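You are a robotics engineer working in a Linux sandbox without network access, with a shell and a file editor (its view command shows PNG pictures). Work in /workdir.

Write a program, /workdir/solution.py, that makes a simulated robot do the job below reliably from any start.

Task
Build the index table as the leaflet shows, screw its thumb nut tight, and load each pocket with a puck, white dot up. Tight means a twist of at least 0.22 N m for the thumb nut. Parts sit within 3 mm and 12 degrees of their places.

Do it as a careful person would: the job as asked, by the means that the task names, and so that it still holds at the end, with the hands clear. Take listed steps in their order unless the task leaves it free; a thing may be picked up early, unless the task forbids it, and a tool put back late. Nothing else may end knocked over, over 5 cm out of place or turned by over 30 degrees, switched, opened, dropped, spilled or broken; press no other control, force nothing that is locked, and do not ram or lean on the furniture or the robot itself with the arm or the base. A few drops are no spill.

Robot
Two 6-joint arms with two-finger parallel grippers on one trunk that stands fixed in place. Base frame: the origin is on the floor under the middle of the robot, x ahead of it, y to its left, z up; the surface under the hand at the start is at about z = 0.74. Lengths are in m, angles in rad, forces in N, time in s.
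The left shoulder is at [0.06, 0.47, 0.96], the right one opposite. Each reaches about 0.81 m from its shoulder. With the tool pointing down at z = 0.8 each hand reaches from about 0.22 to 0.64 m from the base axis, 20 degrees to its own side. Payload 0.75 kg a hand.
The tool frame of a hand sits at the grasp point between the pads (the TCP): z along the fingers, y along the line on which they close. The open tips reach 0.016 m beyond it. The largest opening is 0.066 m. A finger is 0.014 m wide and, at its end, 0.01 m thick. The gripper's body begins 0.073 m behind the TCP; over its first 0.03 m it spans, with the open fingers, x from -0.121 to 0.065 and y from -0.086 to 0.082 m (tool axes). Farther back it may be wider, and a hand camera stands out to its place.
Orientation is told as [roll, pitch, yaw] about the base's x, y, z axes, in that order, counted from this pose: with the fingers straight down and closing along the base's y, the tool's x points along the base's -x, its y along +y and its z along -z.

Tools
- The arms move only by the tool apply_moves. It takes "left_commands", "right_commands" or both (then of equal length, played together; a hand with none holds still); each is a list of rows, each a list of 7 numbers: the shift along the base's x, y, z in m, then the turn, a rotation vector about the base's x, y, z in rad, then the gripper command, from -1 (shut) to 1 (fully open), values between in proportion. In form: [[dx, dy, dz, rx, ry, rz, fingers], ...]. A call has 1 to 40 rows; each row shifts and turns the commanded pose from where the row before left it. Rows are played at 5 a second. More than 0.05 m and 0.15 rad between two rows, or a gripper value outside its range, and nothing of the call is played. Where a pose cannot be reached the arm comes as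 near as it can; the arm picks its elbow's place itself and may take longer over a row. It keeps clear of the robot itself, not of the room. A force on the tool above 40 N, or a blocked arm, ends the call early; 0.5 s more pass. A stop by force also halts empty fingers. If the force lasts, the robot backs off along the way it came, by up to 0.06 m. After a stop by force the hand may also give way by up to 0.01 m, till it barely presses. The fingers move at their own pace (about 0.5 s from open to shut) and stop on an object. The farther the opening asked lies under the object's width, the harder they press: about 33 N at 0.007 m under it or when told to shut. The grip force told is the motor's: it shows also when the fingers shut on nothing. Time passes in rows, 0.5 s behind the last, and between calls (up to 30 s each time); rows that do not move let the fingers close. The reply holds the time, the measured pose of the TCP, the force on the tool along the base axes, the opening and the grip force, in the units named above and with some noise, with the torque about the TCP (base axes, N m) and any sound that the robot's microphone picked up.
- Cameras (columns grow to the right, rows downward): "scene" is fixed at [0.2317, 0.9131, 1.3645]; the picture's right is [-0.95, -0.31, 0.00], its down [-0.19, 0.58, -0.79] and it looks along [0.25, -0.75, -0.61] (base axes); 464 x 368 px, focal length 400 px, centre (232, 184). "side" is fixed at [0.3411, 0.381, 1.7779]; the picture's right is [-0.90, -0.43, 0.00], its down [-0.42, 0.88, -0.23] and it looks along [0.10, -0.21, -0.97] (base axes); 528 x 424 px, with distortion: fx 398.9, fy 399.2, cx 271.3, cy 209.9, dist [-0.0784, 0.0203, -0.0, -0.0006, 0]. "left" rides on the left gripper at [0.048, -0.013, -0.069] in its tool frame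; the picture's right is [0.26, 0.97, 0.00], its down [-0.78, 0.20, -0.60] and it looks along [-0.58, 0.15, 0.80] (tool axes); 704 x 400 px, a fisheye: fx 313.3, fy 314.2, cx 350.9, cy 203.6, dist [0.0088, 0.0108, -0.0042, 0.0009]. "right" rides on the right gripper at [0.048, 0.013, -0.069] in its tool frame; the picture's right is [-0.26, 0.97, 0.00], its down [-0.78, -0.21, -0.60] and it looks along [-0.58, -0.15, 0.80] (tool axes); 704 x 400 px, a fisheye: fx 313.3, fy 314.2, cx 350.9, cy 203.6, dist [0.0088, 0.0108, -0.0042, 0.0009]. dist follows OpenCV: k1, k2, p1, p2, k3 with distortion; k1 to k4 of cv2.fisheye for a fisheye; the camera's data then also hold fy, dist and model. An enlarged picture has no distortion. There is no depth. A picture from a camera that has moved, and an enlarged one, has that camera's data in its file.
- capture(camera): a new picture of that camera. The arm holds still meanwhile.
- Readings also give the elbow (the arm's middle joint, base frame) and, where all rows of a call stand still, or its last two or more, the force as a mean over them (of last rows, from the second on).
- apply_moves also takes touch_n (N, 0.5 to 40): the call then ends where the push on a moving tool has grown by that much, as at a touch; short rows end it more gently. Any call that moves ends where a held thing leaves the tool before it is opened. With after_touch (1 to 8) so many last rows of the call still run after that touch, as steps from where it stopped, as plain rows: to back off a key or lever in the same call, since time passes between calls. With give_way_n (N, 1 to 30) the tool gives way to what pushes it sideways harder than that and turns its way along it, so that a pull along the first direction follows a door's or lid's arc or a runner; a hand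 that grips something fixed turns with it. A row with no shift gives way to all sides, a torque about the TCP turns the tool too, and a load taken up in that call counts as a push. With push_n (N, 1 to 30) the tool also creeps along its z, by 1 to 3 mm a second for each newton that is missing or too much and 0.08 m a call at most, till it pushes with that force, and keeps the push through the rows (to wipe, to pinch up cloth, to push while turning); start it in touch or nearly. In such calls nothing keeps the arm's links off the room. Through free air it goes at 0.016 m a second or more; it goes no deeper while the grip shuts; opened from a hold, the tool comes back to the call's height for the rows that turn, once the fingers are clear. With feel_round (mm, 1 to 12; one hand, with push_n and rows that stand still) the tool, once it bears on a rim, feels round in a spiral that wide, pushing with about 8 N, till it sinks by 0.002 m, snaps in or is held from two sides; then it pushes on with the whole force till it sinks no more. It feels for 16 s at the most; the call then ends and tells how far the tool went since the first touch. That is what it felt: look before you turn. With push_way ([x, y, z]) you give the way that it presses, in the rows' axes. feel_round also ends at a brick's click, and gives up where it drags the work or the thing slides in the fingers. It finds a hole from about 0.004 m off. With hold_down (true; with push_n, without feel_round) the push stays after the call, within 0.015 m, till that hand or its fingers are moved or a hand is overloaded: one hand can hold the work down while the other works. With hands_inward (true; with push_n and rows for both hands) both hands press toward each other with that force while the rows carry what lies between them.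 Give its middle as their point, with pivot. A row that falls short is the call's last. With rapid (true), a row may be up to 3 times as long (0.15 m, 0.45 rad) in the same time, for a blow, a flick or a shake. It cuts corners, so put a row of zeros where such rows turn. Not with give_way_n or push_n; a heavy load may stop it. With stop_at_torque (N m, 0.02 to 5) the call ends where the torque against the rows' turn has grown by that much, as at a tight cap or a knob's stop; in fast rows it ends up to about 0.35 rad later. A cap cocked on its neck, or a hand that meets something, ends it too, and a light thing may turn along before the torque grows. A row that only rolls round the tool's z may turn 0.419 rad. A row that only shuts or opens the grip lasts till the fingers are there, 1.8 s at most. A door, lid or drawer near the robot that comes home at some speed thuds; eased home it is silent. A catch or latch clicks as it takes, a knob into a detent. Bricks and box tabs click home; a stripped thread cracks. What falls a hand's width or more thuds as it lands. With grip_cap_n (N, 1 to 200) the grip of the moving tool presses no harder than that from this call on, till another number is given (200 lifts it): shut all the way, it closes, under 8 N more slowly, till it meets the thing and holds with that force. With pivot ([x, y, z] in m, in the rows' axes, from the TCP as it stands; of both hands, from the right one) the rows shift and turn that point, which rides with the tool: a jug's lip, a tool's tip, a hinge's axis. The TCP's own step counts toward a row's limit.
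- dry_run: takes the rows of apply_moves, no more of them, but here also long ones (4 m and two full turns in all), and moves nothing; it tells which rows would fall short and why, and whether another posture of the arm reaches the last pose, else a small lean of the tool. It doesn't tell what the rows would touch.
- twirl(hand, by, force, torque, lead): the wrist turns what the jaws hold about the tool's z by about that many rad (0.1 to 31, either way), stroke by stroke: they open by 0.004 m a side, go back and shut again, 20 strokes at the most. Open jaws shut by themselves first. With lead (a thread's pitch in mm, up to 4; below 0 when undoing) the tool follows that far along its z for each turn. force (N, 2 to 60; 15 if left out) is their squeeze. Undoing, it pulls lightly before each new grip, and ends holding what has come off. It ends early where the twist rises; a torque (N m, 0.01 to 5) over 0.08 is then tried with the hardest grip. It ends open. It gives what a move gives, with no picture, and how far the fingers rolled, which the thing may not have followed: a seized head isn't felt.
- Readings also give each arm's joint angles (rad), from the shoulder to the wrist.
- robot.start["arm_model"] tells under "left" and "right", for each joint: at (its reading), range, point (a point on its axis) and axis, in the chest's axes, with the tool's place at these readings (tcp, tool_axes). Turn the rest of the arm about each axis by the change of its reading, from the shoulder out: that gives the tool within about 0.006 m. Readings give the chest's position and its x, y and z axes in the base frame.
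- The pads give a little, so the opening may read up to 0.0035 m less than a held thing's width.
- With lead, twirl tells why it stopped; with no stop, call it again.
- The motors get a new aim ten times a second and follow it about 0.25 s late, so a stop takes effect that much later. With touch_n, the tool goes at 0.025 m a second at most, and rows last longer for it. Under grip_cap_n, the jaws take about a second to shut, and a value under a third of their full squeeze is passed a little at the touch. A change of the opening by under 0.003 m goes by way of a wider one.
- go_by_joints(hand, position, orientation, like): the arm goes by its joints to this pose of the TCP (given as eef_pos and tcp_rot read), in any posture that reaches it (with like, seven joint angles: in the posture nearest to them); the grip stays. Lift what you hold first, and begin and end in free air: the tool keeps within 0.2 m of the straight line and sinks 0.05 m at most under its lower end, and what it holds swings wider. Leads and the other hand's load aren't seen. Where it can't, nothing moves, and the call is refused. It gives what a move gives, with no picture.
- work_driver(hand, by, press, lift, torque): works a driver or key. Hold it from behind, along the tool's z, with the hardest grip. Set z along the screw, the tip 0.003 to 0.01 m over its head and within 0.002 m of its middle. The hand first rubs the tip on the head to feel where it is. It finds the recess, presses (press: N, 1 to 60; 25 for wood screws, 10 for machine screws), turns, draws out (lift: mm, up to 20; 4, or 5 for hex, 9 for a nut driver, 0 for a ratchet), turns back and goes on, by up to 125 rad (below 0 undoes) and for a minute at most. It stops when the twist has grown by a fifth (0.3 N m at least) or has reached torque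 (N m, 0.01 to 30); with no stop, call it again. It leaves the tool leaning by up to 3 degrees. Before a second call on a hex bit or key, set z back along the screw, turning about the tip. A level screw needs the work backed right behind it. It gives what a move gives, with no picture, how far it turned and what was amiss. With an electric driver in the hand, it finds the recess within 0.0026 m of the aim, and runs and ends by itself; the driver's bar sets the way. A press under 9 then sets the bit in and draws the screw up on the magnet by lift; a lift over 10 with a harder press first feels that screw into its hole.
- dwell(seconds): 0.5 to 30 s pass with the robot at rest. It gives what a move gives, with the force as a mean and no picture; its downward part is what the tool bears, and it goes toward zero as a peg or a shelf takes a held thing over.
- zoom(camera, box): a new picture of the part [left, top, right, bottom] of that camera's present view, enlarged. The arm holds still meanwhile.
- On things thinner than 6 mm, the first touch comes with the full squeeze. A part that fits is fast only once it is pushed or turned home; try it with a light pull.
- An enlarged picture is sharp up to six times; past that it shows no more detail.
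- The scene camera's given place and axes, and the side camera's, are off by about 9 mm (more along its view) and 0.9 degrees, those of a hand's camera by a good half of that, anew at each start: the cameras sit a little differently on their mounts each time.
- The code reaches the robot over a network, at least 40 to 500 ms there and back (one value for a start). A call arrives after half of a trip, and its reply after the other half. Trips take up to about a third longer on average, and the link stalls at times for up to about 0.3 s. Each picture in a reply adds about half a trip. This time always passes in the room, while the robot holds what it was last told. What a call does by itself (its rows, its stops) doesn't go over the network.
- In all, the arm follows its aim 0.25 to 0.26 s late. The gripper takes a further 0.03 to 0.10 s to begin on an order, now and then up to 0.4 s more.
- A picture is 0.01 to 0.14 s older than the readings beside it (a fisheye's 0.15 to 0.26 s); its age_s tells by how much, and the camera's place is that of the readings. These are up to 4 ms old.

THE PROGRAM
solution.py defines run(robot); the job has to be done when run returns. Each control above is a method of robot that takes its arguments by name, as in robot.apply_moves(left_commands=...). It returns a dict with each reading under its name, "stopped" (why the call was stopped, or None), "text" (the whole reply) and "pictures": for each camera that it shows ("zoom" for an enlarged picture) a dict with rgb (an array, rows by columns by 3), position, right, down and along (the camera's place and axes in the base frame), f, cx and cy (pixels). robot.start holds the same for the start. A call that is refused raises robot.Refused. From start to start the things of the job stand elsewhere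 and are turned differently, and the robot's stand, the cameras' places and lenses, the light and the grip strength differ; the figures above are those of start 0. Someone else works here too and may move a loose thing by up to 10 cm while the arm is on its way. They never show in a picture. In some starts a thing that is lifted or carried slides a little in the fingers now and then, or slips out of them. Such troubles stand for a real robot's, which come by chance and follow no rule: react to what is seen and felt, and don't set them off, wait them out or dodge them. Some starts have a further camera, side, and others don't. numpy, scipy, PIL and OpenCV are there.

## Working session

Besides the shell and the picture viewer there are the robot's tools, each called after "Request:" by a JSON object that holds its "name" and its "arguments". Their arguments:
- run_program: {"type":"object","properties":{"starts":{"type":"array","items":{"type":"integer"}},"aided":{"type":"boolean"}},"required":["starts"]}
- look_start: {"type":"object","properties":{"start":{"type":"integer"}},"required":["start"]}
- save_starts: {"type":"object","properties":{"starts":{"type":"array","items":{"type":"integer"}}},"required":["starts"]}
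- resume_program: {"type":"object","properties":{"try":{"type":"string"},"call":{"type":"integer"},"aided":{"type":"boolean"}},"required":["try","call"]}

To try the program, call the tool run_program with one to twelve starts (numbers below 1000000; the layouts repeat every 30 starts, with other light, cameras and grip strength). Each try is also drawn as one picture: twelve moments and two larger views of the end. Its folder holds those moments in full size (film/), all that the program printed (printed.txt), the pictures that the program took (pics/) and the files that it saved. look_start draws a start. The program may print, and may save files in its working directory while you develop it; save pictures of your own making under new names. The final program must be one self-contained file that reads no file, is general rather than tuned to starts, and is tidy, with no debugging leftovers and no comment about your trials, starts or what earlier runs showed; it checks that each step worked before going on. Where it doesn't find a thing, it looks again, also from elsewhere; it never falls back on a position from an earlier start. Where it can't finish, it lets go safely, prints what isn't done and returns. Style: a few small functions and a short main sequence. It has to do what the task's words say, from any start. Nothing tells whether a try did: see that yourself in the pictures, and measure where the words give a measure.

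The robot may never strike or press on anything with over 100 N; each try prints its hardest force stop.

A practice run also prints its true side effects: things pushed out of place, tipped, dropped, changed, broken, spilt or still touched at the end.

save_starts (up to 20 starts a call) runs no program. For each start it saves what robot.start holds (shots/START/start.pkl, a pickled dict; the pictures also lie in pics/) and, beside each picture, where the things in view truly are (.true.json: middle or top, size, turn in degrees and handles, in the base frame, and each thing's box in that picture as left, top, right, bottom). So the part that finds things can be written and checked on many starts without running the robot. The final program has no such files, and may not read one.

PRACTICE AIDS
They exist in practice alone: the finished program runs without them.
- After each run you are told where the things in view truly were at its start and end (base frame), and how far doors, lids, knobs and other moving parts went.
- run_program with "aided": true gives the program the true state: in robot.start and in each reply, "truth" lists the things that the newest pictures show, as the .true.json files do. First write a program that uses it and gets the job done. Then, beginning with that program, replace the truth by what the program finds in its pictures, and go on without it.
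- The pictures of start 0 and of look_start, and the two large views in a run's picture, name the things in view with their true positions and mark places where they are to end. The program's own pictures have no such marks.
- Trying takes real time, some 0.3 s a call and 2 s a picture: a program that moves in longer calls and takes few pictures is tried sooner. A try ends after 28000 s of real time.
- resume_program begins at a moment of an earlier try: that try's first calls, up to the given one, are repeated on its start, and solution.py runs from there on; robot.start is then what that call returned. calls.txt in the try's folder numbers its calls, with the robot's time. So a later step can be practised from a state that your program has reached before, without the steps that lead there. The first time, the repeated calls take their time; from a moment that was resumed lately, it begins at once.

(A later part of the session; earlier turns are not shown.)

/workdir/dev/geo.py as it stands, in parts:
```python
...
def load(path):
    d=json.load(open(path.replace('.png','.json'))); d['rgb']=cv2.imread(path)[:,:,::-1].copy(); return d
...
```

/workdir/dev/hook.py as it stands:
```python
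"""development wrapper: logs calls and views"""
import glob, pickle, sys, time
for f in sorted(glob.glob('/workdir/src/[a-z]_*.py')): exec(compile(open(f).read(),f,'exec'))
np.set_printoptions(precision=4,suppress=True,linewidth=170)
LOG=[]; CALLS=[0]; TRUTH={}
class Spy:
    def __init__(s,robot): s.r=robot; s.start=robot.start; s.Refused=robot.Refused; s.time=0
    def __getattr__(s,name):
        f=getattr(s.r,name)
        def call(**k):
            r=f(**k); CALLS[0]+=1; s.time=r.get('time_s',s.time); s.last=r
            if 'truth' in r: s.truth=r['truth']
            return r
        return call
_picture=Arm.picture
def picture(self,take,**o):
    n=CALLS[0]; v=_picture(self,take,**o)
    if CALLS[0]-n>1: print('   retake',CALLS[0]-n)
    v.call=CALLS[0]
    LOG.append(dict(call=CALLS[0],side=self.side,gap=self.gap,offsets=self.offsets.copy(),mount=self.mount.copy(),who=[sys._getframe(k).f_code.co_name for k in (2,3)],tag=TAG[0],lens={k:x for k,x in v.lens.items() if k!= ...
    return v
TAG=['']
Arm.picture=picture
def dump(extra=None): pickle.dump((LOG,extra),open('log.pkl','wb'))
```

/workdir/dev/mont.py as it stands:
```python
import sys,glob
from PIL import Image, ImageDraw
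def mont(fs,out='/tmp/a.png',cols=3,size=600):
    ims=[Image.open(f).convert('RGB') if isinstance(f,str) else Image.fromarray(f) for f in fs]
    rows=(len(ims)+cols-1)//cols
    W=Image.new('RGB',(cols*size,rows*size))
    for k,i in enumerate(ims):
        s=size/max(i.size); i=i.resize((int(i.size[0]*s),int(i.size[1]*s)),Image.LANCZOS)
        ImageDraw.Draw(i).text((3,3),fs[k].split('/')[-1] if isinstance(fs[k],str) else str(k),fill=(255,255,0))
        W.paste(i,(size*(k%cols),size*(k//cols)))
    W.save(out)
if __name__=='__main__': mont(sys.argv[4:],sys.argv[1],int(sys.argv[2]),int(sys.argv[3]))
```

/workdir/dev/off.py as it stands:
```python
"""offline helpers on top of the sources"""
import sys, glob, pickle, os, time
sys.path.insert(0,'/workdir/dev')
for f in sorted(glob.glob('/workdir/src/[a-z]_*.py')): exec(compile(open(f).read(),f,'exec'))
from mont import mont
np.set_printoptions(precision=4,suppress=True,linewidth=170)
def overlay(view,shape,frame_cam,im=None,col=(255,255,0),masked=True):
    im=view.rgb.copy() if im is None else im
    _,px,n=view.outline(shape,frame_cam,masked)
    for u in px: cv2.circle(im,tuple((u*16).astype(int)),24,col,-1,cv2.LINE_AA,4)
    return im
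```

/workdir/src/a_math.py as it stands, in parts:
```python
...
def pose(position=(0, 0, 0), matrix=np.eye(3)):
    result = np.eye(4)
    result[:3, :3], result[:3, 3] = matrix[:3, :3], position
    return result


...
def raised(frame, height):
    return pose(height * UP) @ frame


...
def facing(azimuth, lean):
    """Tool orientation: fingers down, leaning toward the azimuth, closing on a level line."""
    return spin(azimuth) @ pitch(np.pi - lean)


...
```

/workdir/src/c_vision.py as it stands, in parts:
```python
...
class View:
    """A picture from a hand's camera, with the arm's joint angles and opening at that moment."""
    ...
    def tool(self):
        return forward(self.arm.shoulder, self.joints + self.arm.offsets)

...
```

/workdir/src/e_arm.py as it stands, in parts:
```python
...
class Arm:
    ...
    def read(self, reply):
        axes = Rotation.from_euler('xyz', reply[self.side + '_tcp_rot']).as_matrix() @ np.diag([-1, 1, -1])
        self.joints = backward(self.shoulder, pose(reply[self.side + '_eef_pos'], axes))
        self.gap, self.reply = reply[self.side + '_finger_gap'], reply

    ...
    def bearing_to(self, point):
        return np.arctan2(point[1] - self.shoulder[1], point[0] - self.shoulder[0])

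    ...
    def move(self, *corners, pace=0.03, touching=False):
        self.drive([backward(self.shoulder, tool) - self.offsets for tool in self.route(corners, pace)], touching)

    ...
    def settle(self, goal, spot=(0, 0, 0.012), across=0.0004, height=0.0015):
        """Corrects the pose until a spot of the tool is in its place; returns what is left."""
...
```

Request:
{"name": "run_program", "arguments": {"starts": [2,9]}}

```text
start 2: the program ran to its end; ended at 177 s after 159 calls; force stops 0; side effects: none; picture: runs/008_start2/film.png
truly, at the start (base frame, m): ball bearing middle [0.547, 0.11, 0.745], turned -72.0 degrees; spindle middle [0.49, -0.307, 0.803], turned -97.0 degrees; geneva cross middle [0.373, -0.251, 0.751], turned -162.0 degrees; drive crank middle [0.287, -0.125, 0.753], turned -116.0 degrees; spacer sleeve middle [0.361, -0.024, 0.748], turned 138.0 degrees; index disc middle [0.447, 0.272, 0.754], turned -136.0 degrees; clamp washer middle [0.58, -0.203, 0.744], turned 172.0 degrees; work puck middle [0.275, 0.313, 0.749], turned -157.0 degrees; work puck middle [0.574, 0.023, 0.749], turned 22.0 degrees; work puck middle [0.322, 0.111, 0.749], turned 152.0 degrees; work puck middle [0.265, 0.174, 0.749], turned 176.0 degrees; thumb nut middle [0.284, 0.043, 0.75], turned 31.0 degrees; peg board middle [0.498, -0.239, 0.754], turned -97.0 degrees
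truly, at the end (base frame, m): ball bearing middle [0.547, 0.11, 0.745], turned -72.0 degrees; spindle middle [0.49, -0.307, 0.803], turned -97.0 degrees; geneva cross middle [0.373, -0.251, 0.751], turned -162.0 degrees; drive crank middle [0.287, -0.125, 0.753], turned -116.0 degrees; spacer sleeve middle [0.361, -0.024, 0.748], turned 138.0 degrees; index disc middle [0.447, 0.272, 0.754], turned -136.0 degrees; clamp washer middle [0.58, -0.203, 0.744], turned 172.0 degrees; work puck middle [0.275, 0.313, 0.749], turned -157.0 degrees; work puck middle [0.574, 0.023, 0.749], turned 22.0 degrees; work puck middle [0.322, 0.111, 0.749], turned 152.0 degrees; work puck middle [0.265, 0.174, 0.749], turned 176.0 degrees; thumb nut middle [0.284, 0.043, 0.75], turned 31.0 degrees; ring binder middle [0.675, 0.57, 0.899], turned -90.0 degrees
   retake 2
   retake 2
   retake 2
   retake 2
first [-2.4 -1.1 -1.7  3.2 -1.6  7.3] 3 [-0.  -0.3  0.4 -1.4  2.6 -0.7] [ 2.3 -8.4  5.7 -3.3  4.   0.2]
  down [ 0.3  0.  -1.3  4.3  4.7  0.3] 0 [ 0.2  0.1 -1.3  4.3  4.7  0.3]
  down [ 1.1 -0.6 -0.3 -1.6 -3.2  1.3] 12 [ 0.6 -0.8 -0.4 -5.3 -0.7  0.3]
  down [ 0.3  0.9 -1.5  5.2  5.2  3.2] 10 [ 0.2 -0.1 -0.2  3.1  2.8  0.3]
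first [-1.1 -1.8 -1.8 -0.1 -0.8 -4.7] 12 [-0.5 -0.1 -2.6  3.8 -1.2 -0.8] [  2.9  -2.4  -3.4 -10.4  -0.    6.7]
  down [-0.8 -0.9 -0.1  0.1  1.1 -0.7] 7 [ 0.3 -0.1  0.8 -2.  -0.6 -0.1]
  down [-0.8 -0.2 -1.8 -1.3  6.3 -0.2] 2 [-0.2  0.2  2.   0.1  1.1 -1.7]
  down [-0.6  1.  -2.2  3.5  5.8 -1.1] 12 [-1.1  0.1  2.3  2.4  3.9  4.7]
first [-2.8  1.2 -2.7  9.1 10.1 -2.8] 6 [-0.1  0.1 -0.6 -1.7 -3.  -0.9] [ 4.5 -5.2 -2.  -6.4  4.1  6.7]
  down [ 0.5  0.4 -1.1  1.7  3.4 -0.9] 11 [-0.3  0.1 -1.   1.4  6.3 -0.9]
  down [-0.6 -0.6 -0.6 -2.7 -3.1 -2.9] 7 [-0.1  0.2  2.   1.9  1.4  2.1]
  down [-0.8 -1.  -1.1 -4.4  3.8 -0.9] 2 [-0.  -0.2  0.7  1.7  3.3  5.1]
first [-2.4  0.6 -2.5  5.8  4.7 -3.8] 5 [ 0.1  0.1  1.3 -4.1 -0.6 -6.4] [  5.3   1.2  -9.7 -10.2   5.5   4.4]
  down [-2.   0.7 -3.1  9.3  9.6  3.2] 12 [  1.   -1.7   1.1 -11.8  -1.1  -1.1]
  down [-1.5  2.  -2.1  1.4 10.4  7.3] 12 [-0.2  1.3 -0.3  5.7  1.1 -4.5]
  down [-0.1  0.6 -0.1  2.   6.2  4.7] 4 [ 0.1  0.4 -0.5  1.7 -1.   1.2]
   retake 2
   retake 2
   retake 2

start 9: the program ran to its end; ended at 107 s after 101 calls; force stops 0; side effects: none; picture: runs/008_start9/film.png
truly, at the start (base frame, m): ball bearing middle [0.49, 0.155, 0.75], turned 19.0 degrees; spindle middle [0.607, 0.018, 0.803], turned -56.0 degrees; geneva cross middle [0.41, 0.121, 0.751], turned 103.0 degrees; drive crank middle [0.551, -0.165, 0.753], turned -55.0 degrees; spacer sleeve middle [0.405, 0.27, 0.748], turned 98.0 degrees; index disc middle [0.581, 0.629, 0.754], turned 91.0 degrees; clamp washer middle [0.284, 0.037, 0.744], turned 27.0 degrees; work puck middle [0.337, 0.464, 0.749], turned -98.0 degrees; work puck middle [0.404, 0.395, 0.749], turned -111.0 degrees; work puck middle [0.669, 0.282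, 0.749], turned 126.0 degrees; work puck middle [0.383, 0.531, 0.749], turned -118.0 degrees; thumb nut middle [0.404, -0.047, 0.75], turned -86.0 degrees; peg board middle [0.569, 0.075, 0.754], turned -56.0 degrees
truly, at the end (base frame, m): ball bearing middle [0.49, 0.155, 0.75], turned 19.0 degrees; spindle middle [0.607, 0.018, 0.803], turned -56.0 degrees; geneva cross middle [0.41, 0.121, 0.751], turned 103.0 degrees; drive crank middle [0.551, -0.165, 0.753], turned -55.0 degrees; spacer sleeve middle [0.405, 0.27, 0.748], turned 98.0 degrees; index disc middle [0.581, 0.629, 0.754], turned 91.0 degrees; clamp washer middle [0.284, 0.037, 0.744], turned 27.0 degrees; work puck middle [0.337, 0.464, 0.749], turned -98.0 degrees; work puck middle [0.404, 0.395, 0.749], turned -111.0 degrees; work puck middle [0.669, 0.282, 0.749], turned 126.0 degrees; work puck middle [0.383, 0.531, 0.749], turned -118.0 degrees; thumb nut middle [0.404, -0.047, 0.75], turned -86.0 degrees
   retake 2
   retake 2
   retake 2
   retake 2
first [-1.2 -3.3 -1.4 -5.9  2.5  0.3] 11 [-0.1 -0.3  0.3 -0.9  1.8 -8.7] [ 1.4 -2.7  1.  -3.4 -0.9 -0.4]
  down [-0.3  0.3  0.3  0.   0.   5.3] 5 [ 0.2  0.3  0.7  0.   0.  -5.7]
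  down [-0.3  0.2 -1.3 -1.8  1.3  0.3] 0 [-0.3  0.2 -1.3 -1.8  1.3  0.3]
  down [-0.3  0.  -0.6 -2.7  0.8  5.3] 0 [-0.3  0.  -0.6 -2.7  0.8  5.3]
first [ 1.3 -0.1  0.1  4.6 -3.3  1.4] 5 [ 0.1 -0.3  0.7  1.6 -4.  -1.3] [-3.2 -7.5  5.9  4.3 -2.7 -2.2]
  down [ 0.2 -0.3 -1.4  2.1  0.9  0.7] 0 [ 0.1 -0.2 -1.4  2.1  0.9  0.7]
  down [-0.1 -0.7 -0.   0.1  1.1  0.3] 1 [ 0.3 -0.   1.3 -2.  -0.6 -2.1]
  down [-0.2  0.4 -1.7 -2.  -0.6  2.9] 8 [ 0.1 -0.3  2.7 -3.8  1.6  4.4]
first [ 0.   1.5 -3.4  8.6  5.  -2.9] 2 [-0.2 -0.1  1.5 -2.1  1.   4.1] [-0.3 -0.7 -0.1  3.4  2.5  3.8]
  down [ 0.4  0.1 -1.4  0.5 -5.8  2.1] 6 [ 0.3  0.2  0.8  4.9  1.7 -0.9]
  down [-0.1 -0.6  0.4  0.7 -7.8  0.1] 4 [ 0.3 -0.   0.9  2.5 -4.6 -0.9]
  down [-1.4  0.  -2.3  3.4  6.5 -2.9] 1 [-0.1 -0.4 -0.7 -0.1  1.2  5.1]
first [ 0.5  1.4 -0.2 -2.1  0.5 -2.3] 12 [ 1.2 -1.1 -0.1 -8.1 -6.2  4.6] [  1.1  -5.3   3.7  -2.3 -10.6  -3.6]
  down [ 0.2 -0.1  0.1 -1.6 -2.3 -6. ] 0 [ 0.3 -0.1  0.1 -1.6 -2.3 -6. ]
  down [0.8 0.6 0.4 2.9 0.6 5.2] 3 [-0.2 -0.3  1.  -3.2 -1.1  2.7]
  down [-0.9  0.2 -2.4  2.4  3.4 -3. ] 1 [ 0.2  0.   0.4  1.3  1.8 -3. ]
   retake 2
   retake 2
   retake 2
```

```bash
cd /workdir; cat > solution.py <<'E'
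exec(open('/workdir/dev/hook.py').read())
def run(robot):
    robot=Spy(robot); a=Arm(robot,'left'); rec=[]
    _play=a.play
    def play(aims,**k):
        q0,a0=a.joints.copy(),a.aim.copy(); _play(aims,**k); q1=a.joints.copy(); t1=robot.time
        _play([a.aim]); q2=a.joints.copy()
        rec.append(np.r_[a.aim-a0,q1-q0,q2-q1,a.aim-q2,robot.time-t1])
    a.play=play
    for p in ([.52,.2,.88],[.4,.3,.88]):
        g=pose(p,facing(a.bearing_to(p),.1))
        a.move(raised(g,.04),g); a.settle(g)
        for j in range(2):
            g=raised(g,-.006); a.move(g); a.settle(g,height=.003)
    np.save('rec.npy',rec)
E
```

```text
(no output)
```

Request:
{"name": "run_program", "arguments": {"starts": [2]}}

```text
start 2: the program ran to its end; ended at 104 s after 102 calls; force stops 0; side effects: none; picture: runs/009_start2/film.png
truly, at the start (base frame, m): ball bearing middle [0.547, 0.11, 0.745], turned -72.0 degrees; spindle middle [0.49, -0.307, 0.803], turned -97.0 degrees; geneva cross middle [0.373, -0.251, 0.751], turned -162.0 degrees; drive crank middle [0.287, -0.125, 0.753], turned -116.0 degrees; spacer sleeve middle [0.361, -0.024, 0.748], turned 138.0 degrees; index disc middle [0.447, 0.272, 0.754], turned -136.0 degrees; clamp washer middle [0.58, -0.203, 0.744], turned 172.0 degrees; work puck middle [0.275, 0.313, 0.749], turned -157.0 degrees; work puck middle [0.574, 0.023, 0.749], turned 22.0 degrees; work puck middle [0.322, 0.111, 0.749], turned 152.0 degrees; work puck middle [0.265, 0.174, 0.749], turned 176.0 degrees; thumb nut middle [0.284, 0.043, 0.75], turned 31.0 degrees; peg board middle [0.498, -0.239, 0.754], turned -97.0 degrees
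truly, at the end (base frame, m): ball bearing middle [0.547, 0.11, 0.745], turned -72.0 degrees; spindle middle [0.49, -0.307, 0.803], turned -97.0 degrees; geneva cross middle [0.373, -0.251, 0.751], turned -162.0 degrees; drive crank middle [0.287, -0.125, 0.753], turned -116.0 degrees; spacer sleeve middle [0.361, -0.024, 0.748], turned 138.0 degrees; index disc middle [0.447, 0.272, 0.754], turned -136.0 degrees; clamp washer middle [0.58, -0.203, 0.744], turned 172.0 degrees; work puck middle [0.275, 0.313, 0.749], turned -157.0 degrees; work puck middle [0.574, 0.023, 0.749], turned 22.0 degrees; work puck middle [0.322, 0.111, 0.749], turned 152.0 degrees; work puck middle [0.265, 0.174, 0.749], turned 176.0 degrees; thumb nut middle [0.284, 0.043, 0.75], turned 31.0 degrees; peg board middle [0.498, -0.239, 0.754], turned -97.0 degrees; ring binder middle [0.675, 0.57, 0.899], turned -90.0 degrees; leaflet middle [0.742, 0.003, 0.873], turned -88.0 degrees
```

```bash
cd /workdir; python3 - <<'E'
import numpy as np,glob
r=np.load(sorted(glob.glob('runs/*/rec.npy'))[-1])*1e3
for x in r[:45]: print(' | '.join(' '.join('%5.1f'%v if abs(v)<99 else '  big' for v in x[k:k+6]) for k in (0,6,12,18)),int(x[24]))
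E
```

```text
  big   big -28.3  -1.2   big   big |   big   big -29.0   6.3   big   big |   0.9  -0.1   1.8  -0.1  -1.8   1.0 |   4.9  -7.8 -12.1  -7.4   5.8   6.3 899
  0.0  -0.0 -19.1  -3.0  12.9   0.1 |  -0.4   6.4 -11.4  -5.4  15.0   1.8 |   0.2  -0.2   0.1  -0.0  -0.9   0.2 |   5.0 -14.0 -19.9  -5.0   4.5   4.4 1000
  0.0 -29.0  16.2   6.8 -10.3 -11.1 |   0.6  -3.0   3.3   7.6 -11.3  -3.4 |   0.0  -1.8   1.7  -0.0   0.0   0.0 |   4.4 -38.3  -8.8  -5.8   5.5  -3.4 900
  0.0   0.0   0.0 -10.5   8.2  11.4 |   0.3  -0.6   1.1  -4.0  14.5  -2.1 |   0.3  -0.6   0.1  -1.1   0.5   0.7 |   3.8 -37.0  -9.9 -11.2  -1.4   9.4 1000
  0.0   0.0   0.0  -3.0 -16.0   4.8 |  -0.6  -0.8   0.4  -8.0 -19.6   7.5 |   0.9   0.1  -0.9  -2.3   0.8   1.8 |   3.6 -36.3  -9.5  -3.8   1.5   5.0 1000
  0.0   0.0   0.0  10.6  11.8 -12.9 |  -0.2   0.3  -0.5  13.5   5.2  -9.5 |   0.1  -0.6   0.8  -0.0   3.8   0.1 |   3.7 -36.0  -9.8  -6.7   4.2   1.5 1000
  0.0   0.0   0.0 -10.4  -4.6  14.2 |  -0.0  -1.5   2.1 -10.4  -7.6  10.0 |  -0.1  -0.4   0.3  -1.1   0.1   0.3 |   3.9 -34.1 -12.3  -5.6   7.2   5.4 1000
  0.0  30.1 -16.3   9.6  10.4 -14.4 |  -0.1   7.4  -4.9  11.4   9.6  -9.5 |  -0.1   3.1  -7.3   0.4   9.2  -4.2 |   4.2 -14.4 -16.4  -7.7  -1.2   4.7 900
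  0.0 -30.5  19.9  -9.4 -15.5  16.8 |   0.4  -6.5  10.2 -11.5 -18.7  10.8 |  -0.2  -0.7   1.0   0.0  -0.2  -0.2 |   4.0 -37.8  -7.7  -5.7   2.3  10.9 1000
  0.0   0.0   0.0   9.4   7.7 -11.3 |   0.7  -0.2  -0.1   3.1   5.2   0.4 |   0.0  -0.2  -0.3   0.0   0.5  -0.0 |   3.3 -37.4  -7.3   0.6   4.2  -0.8 899
 -3.5  34.1   5.9   2.4 -17.9  -2.8 |  -0.9  13.3   3.2  11.8 -13.5  -2.6 |   0.5   1.2  -0.8  -0.0  -0.4   0.5 |   0.3 -17.8  -3.8  -8.8   0.3  -1.5 1000
  0.0 -30.7   0.0 -13.9   9.1  -0.3 |   0.2  -3.6  -0.0 -11.4  12.7  -1.3 |  -0.2   0.4  -1.9   0.0   3.5  -0.2 |   0.3 -45.4  -1.8 -11.4  -6.8  -0.3 900
  0.0   0.0   5.5   4.3 -21.2   6.6 |  -0.3  -0.9  -0.2   0.0 -14.9  -0.3 |   0.1  -0.0  -1.0  -0.0   1.0   0.1 |   0.5 -44.4   4.8  -7.1 -14.1   6.4 1000
  0.0   0.0   6.7   3.1  -2.9   4.6 |   0.2   1.0  -1.9   4.1  -2.1   0.6 |   0.0  -0.1  -0.1  -0.0   0.3   0.0 |   0.3 -45.3  13.6  -8.1 -15.2  10.5 899
  0.0   0.1   8.7  -6.7  -1.5   0.8 |  -0.0  -2.8  23.1  -3.4 -19.4   2.4 |   0.4   0.3  -0.9  -1.4   1.6   2.9 |  -0.1 -42.7   0.1 -10.1   1.0   6.0 1000
  0.0  -0.1 -25.5   3.2  21.4 -12.8 |  -0.5  -0.8 -11.1  -1.3  19.8  -6.9 |   0.1  -1.9   1.1  -0.0  -1.2   0.1 |   0.3 -40.1 -15.5  -5.6   3.8   0.1 1100
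  0.0   0.0   0.0   5.3  -9.0  11.4 |   0.5   0.5  -3.5   6.1  -5.0   2.1 |   0.1  -0.6   0.2   0.1  -1.6  -1.0 |  -0.3 -40.1 -12.1  -6.5   1.4  10.3 1000
  0.0   0.0   0.0  -8.4  10.4   2.4 |  -1.0   0.0  -5.8  -2.3  17.8   1.9 |  -0.1  -1.2   1.3   0.0  -2.1  -0.1 |   0.8 -38.8  -7.7 -12.7  -3.9  11.0 1000
  0.0  29.3  16.3   2.6 -14.4  -8.3 |   0.0   4.1   6.0  -5.4 -15.1   1.2 |   0.2   2.2   0.4  -0.0  -0.6   0.3 |   0.5 -15.9   2.2  -4.7  -2.6   1.2 899
  0.0   0.0   0.0   7.8   3.7  -4.6 |  -0.3   0.1   0.4   9.5   6.5  -1.1 |  -0.4  -0.6   1.7   1.1  -1.2  -0.9 |   1.2 -15.4   0.1  -7.5  -4.3  -1.5 1000
  0.0   0.0   0.0  -7.3  -9.3  -1.8 |   0.8   1.3   4.4  -5.0 -16.7  -2.2 |   0.0   0.4   0.4   0.0  -0.8  -0.0 |   0.4 -17.1  -4.6  -9.9   3.8  -1.1 1000
  0.0 -28.6 -21.0  -0.4  21.4  10.6 |  -0.1  -5.6  -6.6  -2.2  24.2   0.7 |  -0.3  -0.5  -1.1   1.1  -0.4  -0.8 |   0.9 -39.6 -17.9  -9.2   1.4   9.6 1000
  0.0   0.0   0.0   5.7 -10.9   1.4 |  -0.3  -0.8  -6.6   0.6  -3.6   4.5 |  -0.1   0.2  -1.3   0.0   1.2  -0.1 |   1.2 -39.0 -10.0  -4.1  -7.1   6.6 1000
  3.5  35.5  27.0   0.3 -19.3 -11.6 |   0.3   8.8  17.1   2.2 -24.9  -0.6 |   0.5   1.2   0.2   0.1   0.6  -0.5 |   3.9 -13.4  -0.3  -6.0  -2.1  -4.0 1000
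  0.0   0.0   0.0  -6.1   5.3  -1.3 |  -0.3  -0.5   4.0  -4.5  -1.5  -7.4 |   0.1   0.7   0.1  -0.0   0.2   0.1 |   4.1 -13.6  -4.4  -7.7   4.4   2.0 1000
  0.0  -0.0 -18.4   6.7   6.8  14.6 |   0.3   4.9 -13.6   0.5  15.7   5.0 |   0.1   1.0  -2.1  -0.0   1.2   0.1 |   3.7 -19.5  -7.1  -1.5  -5.6  11.5 1000
 66.7   big   big   2.0   big   0.6 |  63.1   big   big   9.1   big   1.7 |  -0.1   1.3   0.1   0.0  -1.4  -0.1 |   7.4 -14.4  -1.4  -8.5   3.6  10.5 899
  3.8  -0.0 -18.3 -11.1  17.7  -5.4 |   1.5  -0.4   0.6  -9.7  14.9   0.8 |   0.0   0.4  -1.0   0.0   0.6  -0.0 |   9.7 -14.4 -19.3  -9.9   5.9   4.3 1000
  0.0  -0.0  -5.9  11.8  -5.2 -11.6 |   0.8   0.5  -6.5   6.2  -2.0 -12.1 |   0.2  -0.3  -0.2  -0.0  -1.5   0.2 |   8.7 -14.6 -18.4  -4.4   4.1   4.7 1000
  0.0   0.0   0.0  -2.4   6.6  16.3 |   1.9  -0.2  -2.1  -1.7   7.3  13.9 |   0.1   0.1  -0.5  -0.0   0.4   0.1 |   6.7 -14.5 -15.8  -5.1   3.0   6.9 1000
  0.0   0.0   0.0  -6.0   0.1 -11.1 |   1.2   0.3  -0.2  -4.4  -3.1  -3.0 |   0.9   0.4  -0.5  -2.4   0.2   0.4 |   4.6 -15.2 -15.1  -4.3   6.0  -1.7 1000
  0.0   0.0   0.0  -1.5   4.0  14.3 |  -0.3  -0.4   0.4   1.3   3.0  -1.1 |   0.2   0.3  -0.9  -0.0   0.5   0.3 |   4.7 -15.0 -14.6  -7.1   6.5  13.5 899
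  0.0   0.0   0.0  -2.7   1.3   6.1 |  -0.5   0.1  -0.1   1.0   4.0   1.8 |  -0.1   0.2  -0.7   0.0   0.5  -0.1 |   5.3 -15.4 -13.8 -10.8   3.3  17.9 1100
  0.0   0.0  17.4  -2.3 -15.5   2.9 |   0.1  -0.0   7.5  -0.1 -16.5   0.2 |  -0.2  -0.1   1.0   0.0  -0.9  -0.3 |   5.4 -15.2  -4.9 -13.1   5.2  20.8 1100
-10.0  11.6   4.7   6.7 -13.3 -11.1 |  -1.5   8.4   0.7  -0.1  -9.1   0.6 |  -0.2  -0.1   1.0   0.0  -0.9  -0.3 |  -2.8 -11.9  -2.0  -6.4   1.9   9.4 899
  0.0   3.4   0.0   2.1   5.9  -1.7 |  -0.0   3.9   0.2  -0.2   2.9   2.1 |   0.0  -0.2   1.2  -0.0  -0.9   0.0 |  -2.8 -12.2  -3.4  -4.0   5.8   5.6 1000
  0.0   0.0   0.0   2.4  -6.5  -3.9 |   0.1  -0.0   2.8  -0.0  -6.8   0.2 |   0.1   0.0   0.8  -0.0  -0.8   0.1 |  -3.1 -12.2  -6.9  -1.6   6.9   1.4 899
  0.0   0.0   0.0   1.9  -1.5  -3.6 |  -0.2  -0.1   1.0   0.0  -0.9  -0.3 |   0.1   0.8  -1.0  -0.0   2.1   0.1 |  -3.0 -12.9  -6.9   0.3   4.1  -2.1 1000
  0.0   0.0   0.0   2.1  -3.1  -3.8 |  -0.4   0.1   0.3   0.0  -0.4  -0.4 |  -0.1  -0.1   0.5   0.0  -0.4  -0.1 |  -2.5 -12.9  -7.7   2.3   1.9  -5.3 1000
  0.0   0.0   0.0   3.2  -3.7  -4.4 |  -3.6   0.1   0.3  12.6  -0.3 -13.8 |  -0.4  -0.1   0.2   0.0  -0.1  -0.4 |   1.5 -12.9  -8.2  -7.1  -1.4   4.4 1000
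 12.1   0.0   0.0 -13.7  -4.1  19.1 |  -0.1   0.8  -0.7  -6.5 -10.1   4.1 |  -0.1  -0.1   0.5   0.0  -0.4  -0.1 |  13.9 -13.6  -8.0 -14.3   5.0  19.5 1000
  4.3   0.0   0.0  -3.2  10.4   6.1 |   6.0   0.4   0.4 -10.1   7.2  12.6 |  -0.1  -0.5   1.2   2.4  -0.7   0.3 |  12.3 -13.4  -9.6  -9.8   8.8  12.7 1000
  0.0   0.0   0.0   2.7  -6.9 -12.1 |   1.3  -0.6   0.9  -0.3  -0.3  -7.5 |   0.4   0.1  -0.2  -0.0   0.1   0.4 |  10.6 -12.9 -10.3  -6.8   2.2   7.7 899
  0.0   0.0   0.0  -4.4  -3.7  17.0 |  -1.4   1.3  -2.2   1.6  -5.1   6.6 |   0.1  -0.6   1.4  -0.0  -2.8   0.2 |  11.9 -13.6  -9.6 -12.8   6.3  17.9 900
  0.0   0.0   0.0  -1.4   9.2  -9.3 |   4.9   0.9  -0.7  -8.8   6.8   2.7 |  -0.4  -0.3   0.2   2.6   3.1  -1.2 |   7.4 -14.2  -9.1  -8.0   5.6   7.1 1000
```

```bash
cd /workdir; cat > solution.py <<'E'
exec(open('/workdir/dev/hook.py').read())
def run(robot):
    robot=Spy(robot); a=Arm(robot,'left'); rec=[]
    p=[.52,.2,.9]; g=pose(p,facing(a.bearing_to(p),.1)); a.move(g); c=a.aim.copy(); c[1]-=.012
    rng=np.random.default_rng(1); A=np.array([8,17,11,9,7,12])*1e-3
    for name,half,N,a0,a1 in [('none',1,2,0,0),('p2',1,10,1.6,.6),('p2big',1,12,2.6,.8),('p4',2,12,1.4,.6),('p4long',2,20,1.5,.6),('p4big',2,12,2,.9)]:
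        out=[];t=time.time()
        for k in range(7):
            off=rng.choice([-1,1],6)*(A+.004)
            amp=np.linspace(a0,a1,N)*np.resize([1]*half+[-1]*half,N)
            a.play([c+off]*4+[c+A*x for x in amp]+[c,c]); out.append(np.r_[a.joints-c,a.tool()[:3,3]]*1e3)
        out=np.array(out); print(name,out.mean(0)[:6].round(1),out.std(0).round(1),round(time.time()-t))
    for half,x in ((1,1.6),(1,2.6),(2,1.4),(2,2)):
        out=[]
        for N in (8,9,10,11):
            a.play([c+A*v for v in x*np.resize([1]*half+[-1]*half,N)]); out.append(a.joints-c)
        print(half,x,(np.ptp(out,axis=0)*1e3).round(1))
E
cat > dev/last.sh <<'E'
#!/bin/bash
# print the printed.txt of the newest run(s)
n=$(ls /workdir/runs | cut -d_ -f1 | sort -n | tail -1)
for d in /workdir/runs/${n}_*; do echo "== $d"; cat $d/printed.txt; done
E
chmod +x dev/last.sh
```

```text
(no output)
```

Request:
{"name": "run_program", "arguments": {"starts": [2]}}

```text
start 2: the program ran to its end; ended at 255 s after 59 calls; force stops 0; side effects: none; picture: runs/010_start2/film.png
truly, at the start (base frame, m): ball bearing middle [0.547, 0.11, 0.745], turned -72.0 degrees; spindle middle [0.49, -0.307, 0.803], turned -97.0 degrees; geneva cross middle [0.373, -0.251, 0.751], turned -162.0 degrees; drive crank middle [0.287, -0.125, 0.753], turned -116.0 degrees; spacer sleeve middle [0.361, -0.024, 0.748], turned 138.0 degrees; index disc middle [0.447, 0.272, 0.754], turned -136.0 degrees; clamp washer middle [0.58, -0.203, 0.744], turned 172.0 degrees; work puck middle [0.275, 0.313, 0.749], turned -157.0 degrees; work puck middle [0.574, 0.023, 0.749], turned 22.0 degrees; work puck middle [0.322, 0.111, 0.749], turned 152.0 degrees; work puck middle [0.265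, 0.174, 0.749], turned 176.0 degrees; thumb nut middle [0.284, 0.043, 0.75], turned 31.0 degrees; peg board middle [0.498, -0.239, 0.754], turned -97.0 degrees
truly, at the end (base frame, m): ball bearing middle [0.547, 0.11, 0.745], turned -72.0 degrees; spindle middle [0.49, -0.307, 0.803], turned -97.0 degrees; geneva cross middle [0.373, -0.251, 0.751], turned -162.0 degrees; drive crank middle [0.287, -0.125, 0.753], turned -116.0 degrees; spacer sleeve middle [0.361, -0.024, 0.748], turned 138.0 degrees; index disc middle [0.447, 0.272, 0.754], turned -136.0 degrees; clamp washer middle [0.58, -0.203, 0.744], turned 172.0 degrees; work puck middle [0.275, 0.313, 0.749], turned -157.0 degrees; work puck middle [0.574, 0.023, 0.749], turned 22.0 degrees; work puck middle [0.322, 0.111, 0.749], turned 152.0 degrees; work puck middle [0.265, 0.174, 0.749], turned 176.0 degrees; thumb nut middle [0.284, 0.043, 0.75], turned 31.0 degrees; leaflet middle [0.742, 0.003, 0.873], turned -88.0 degrees; peg board middle [0.498, -0.239, 0.754], turned -97.0 degrees; ring binder middle [0.675, 0.57, 0.899], turned -90.0 degrees
none [-3.6 26.8  7.5  5.6 -0.  -5.4] [5.3 6.3 6.5 2.3 4.3 4.5 2.5 2.2 3.7] 10
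p2 [-1.5 25.7 14.3  5.2 -5.2 -4.2] [0.7 4.2 5.6 1.9 6.  1.  0.8 0.6 1.8] 16
p2big [-1.1 23.7 19.5  2.5 -7.4 -3.9] [1.8 3.  6.8 2.2 5.1 2.8 1.3 1.1 1.9] 22
p4 [ -2.7  26.5  15.3   4.9 -11.3  -6.4] [1.9 4.1 4.2 1.5 4.8 2.1 0.6 1.1 1.3] 17
p4long [  1.2  24.4  20.    3.  -18.1  -4.7] [2.3 3.6 3.  2.2 3.2 2.8 1.1 0.7 1.3] 28
p4big [  3.1  27.   14.2  -3.  -14.4  -2.1] [2.  4.4 7.4 1.4 5.9 4.  1.2 0.5 0.9] 19
1 1.6 [18.3 28.3 37.8 27.5 19.4 35.8]
1 2.6 [49.6 73.4 59.  43.2 35.5 66.5]
2 1.4 [14.  30.3 27.1 26.1 27.  19. ]
2 2 [28.2 49.4 27.2 31.6 31.5 40.9]
```

```bash
cd /workdir; cat >> dev/off.py <<'E'
class FakeArm:
    def __init__(s,side):
        g=1 if side=='left' else -1; s.side=side; s.sign=g
        s.shoulder=np.array([.06,.47*g,.96]); s.offsets=np.zeros(6); s.gap=.066
        s.given_mount=pose([.0477,-.0122*g,-.0698],Rotation.from_matrix([[.2562*g,-.7765,-.5755],[.9666,.206*g,.1525*g],[-.001,-.5955,.8034]]).as_matrix()); s.mount=s.given_mount.copy()
def entry_view(e,arm=None,**k):
    if arm is None: arm=FakeArm(e['side']); arm.offsets,arm.mount=e['offsets'],e['mount']
    arm.gap=e['gap']; v=View(arm,dict(e['lens'],rgb=cv2.imdecode(e['png'],1)),**k); v.tag=e['tag']; v.call=e['call']; v.who=e['who']; return v
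def load(run):
    d=sorted(glob.glob(f'/workdir/runs/{run}*'))[-1]; return pickle.load(open(d+'/log.pkl','rb'))
E
python3 - <<'E'
exec(open('/workdir/dev/off.py').read())
L,_=load('008_start9')
ims=[cv2.imdecode(e['png'],1) for e in L if e['tag']=='survey']
W=np.zeros((400*4,704*2,3),np.uint8)
for k,i in enumerate(ims): W[400*(k//2):400*(k//2)+400,704*(k%2):704*(k%2)+704]=i
cv2.imwrite('/tmp/a.png',W[:,:,::-1])
E
```

```text
(no output)
```

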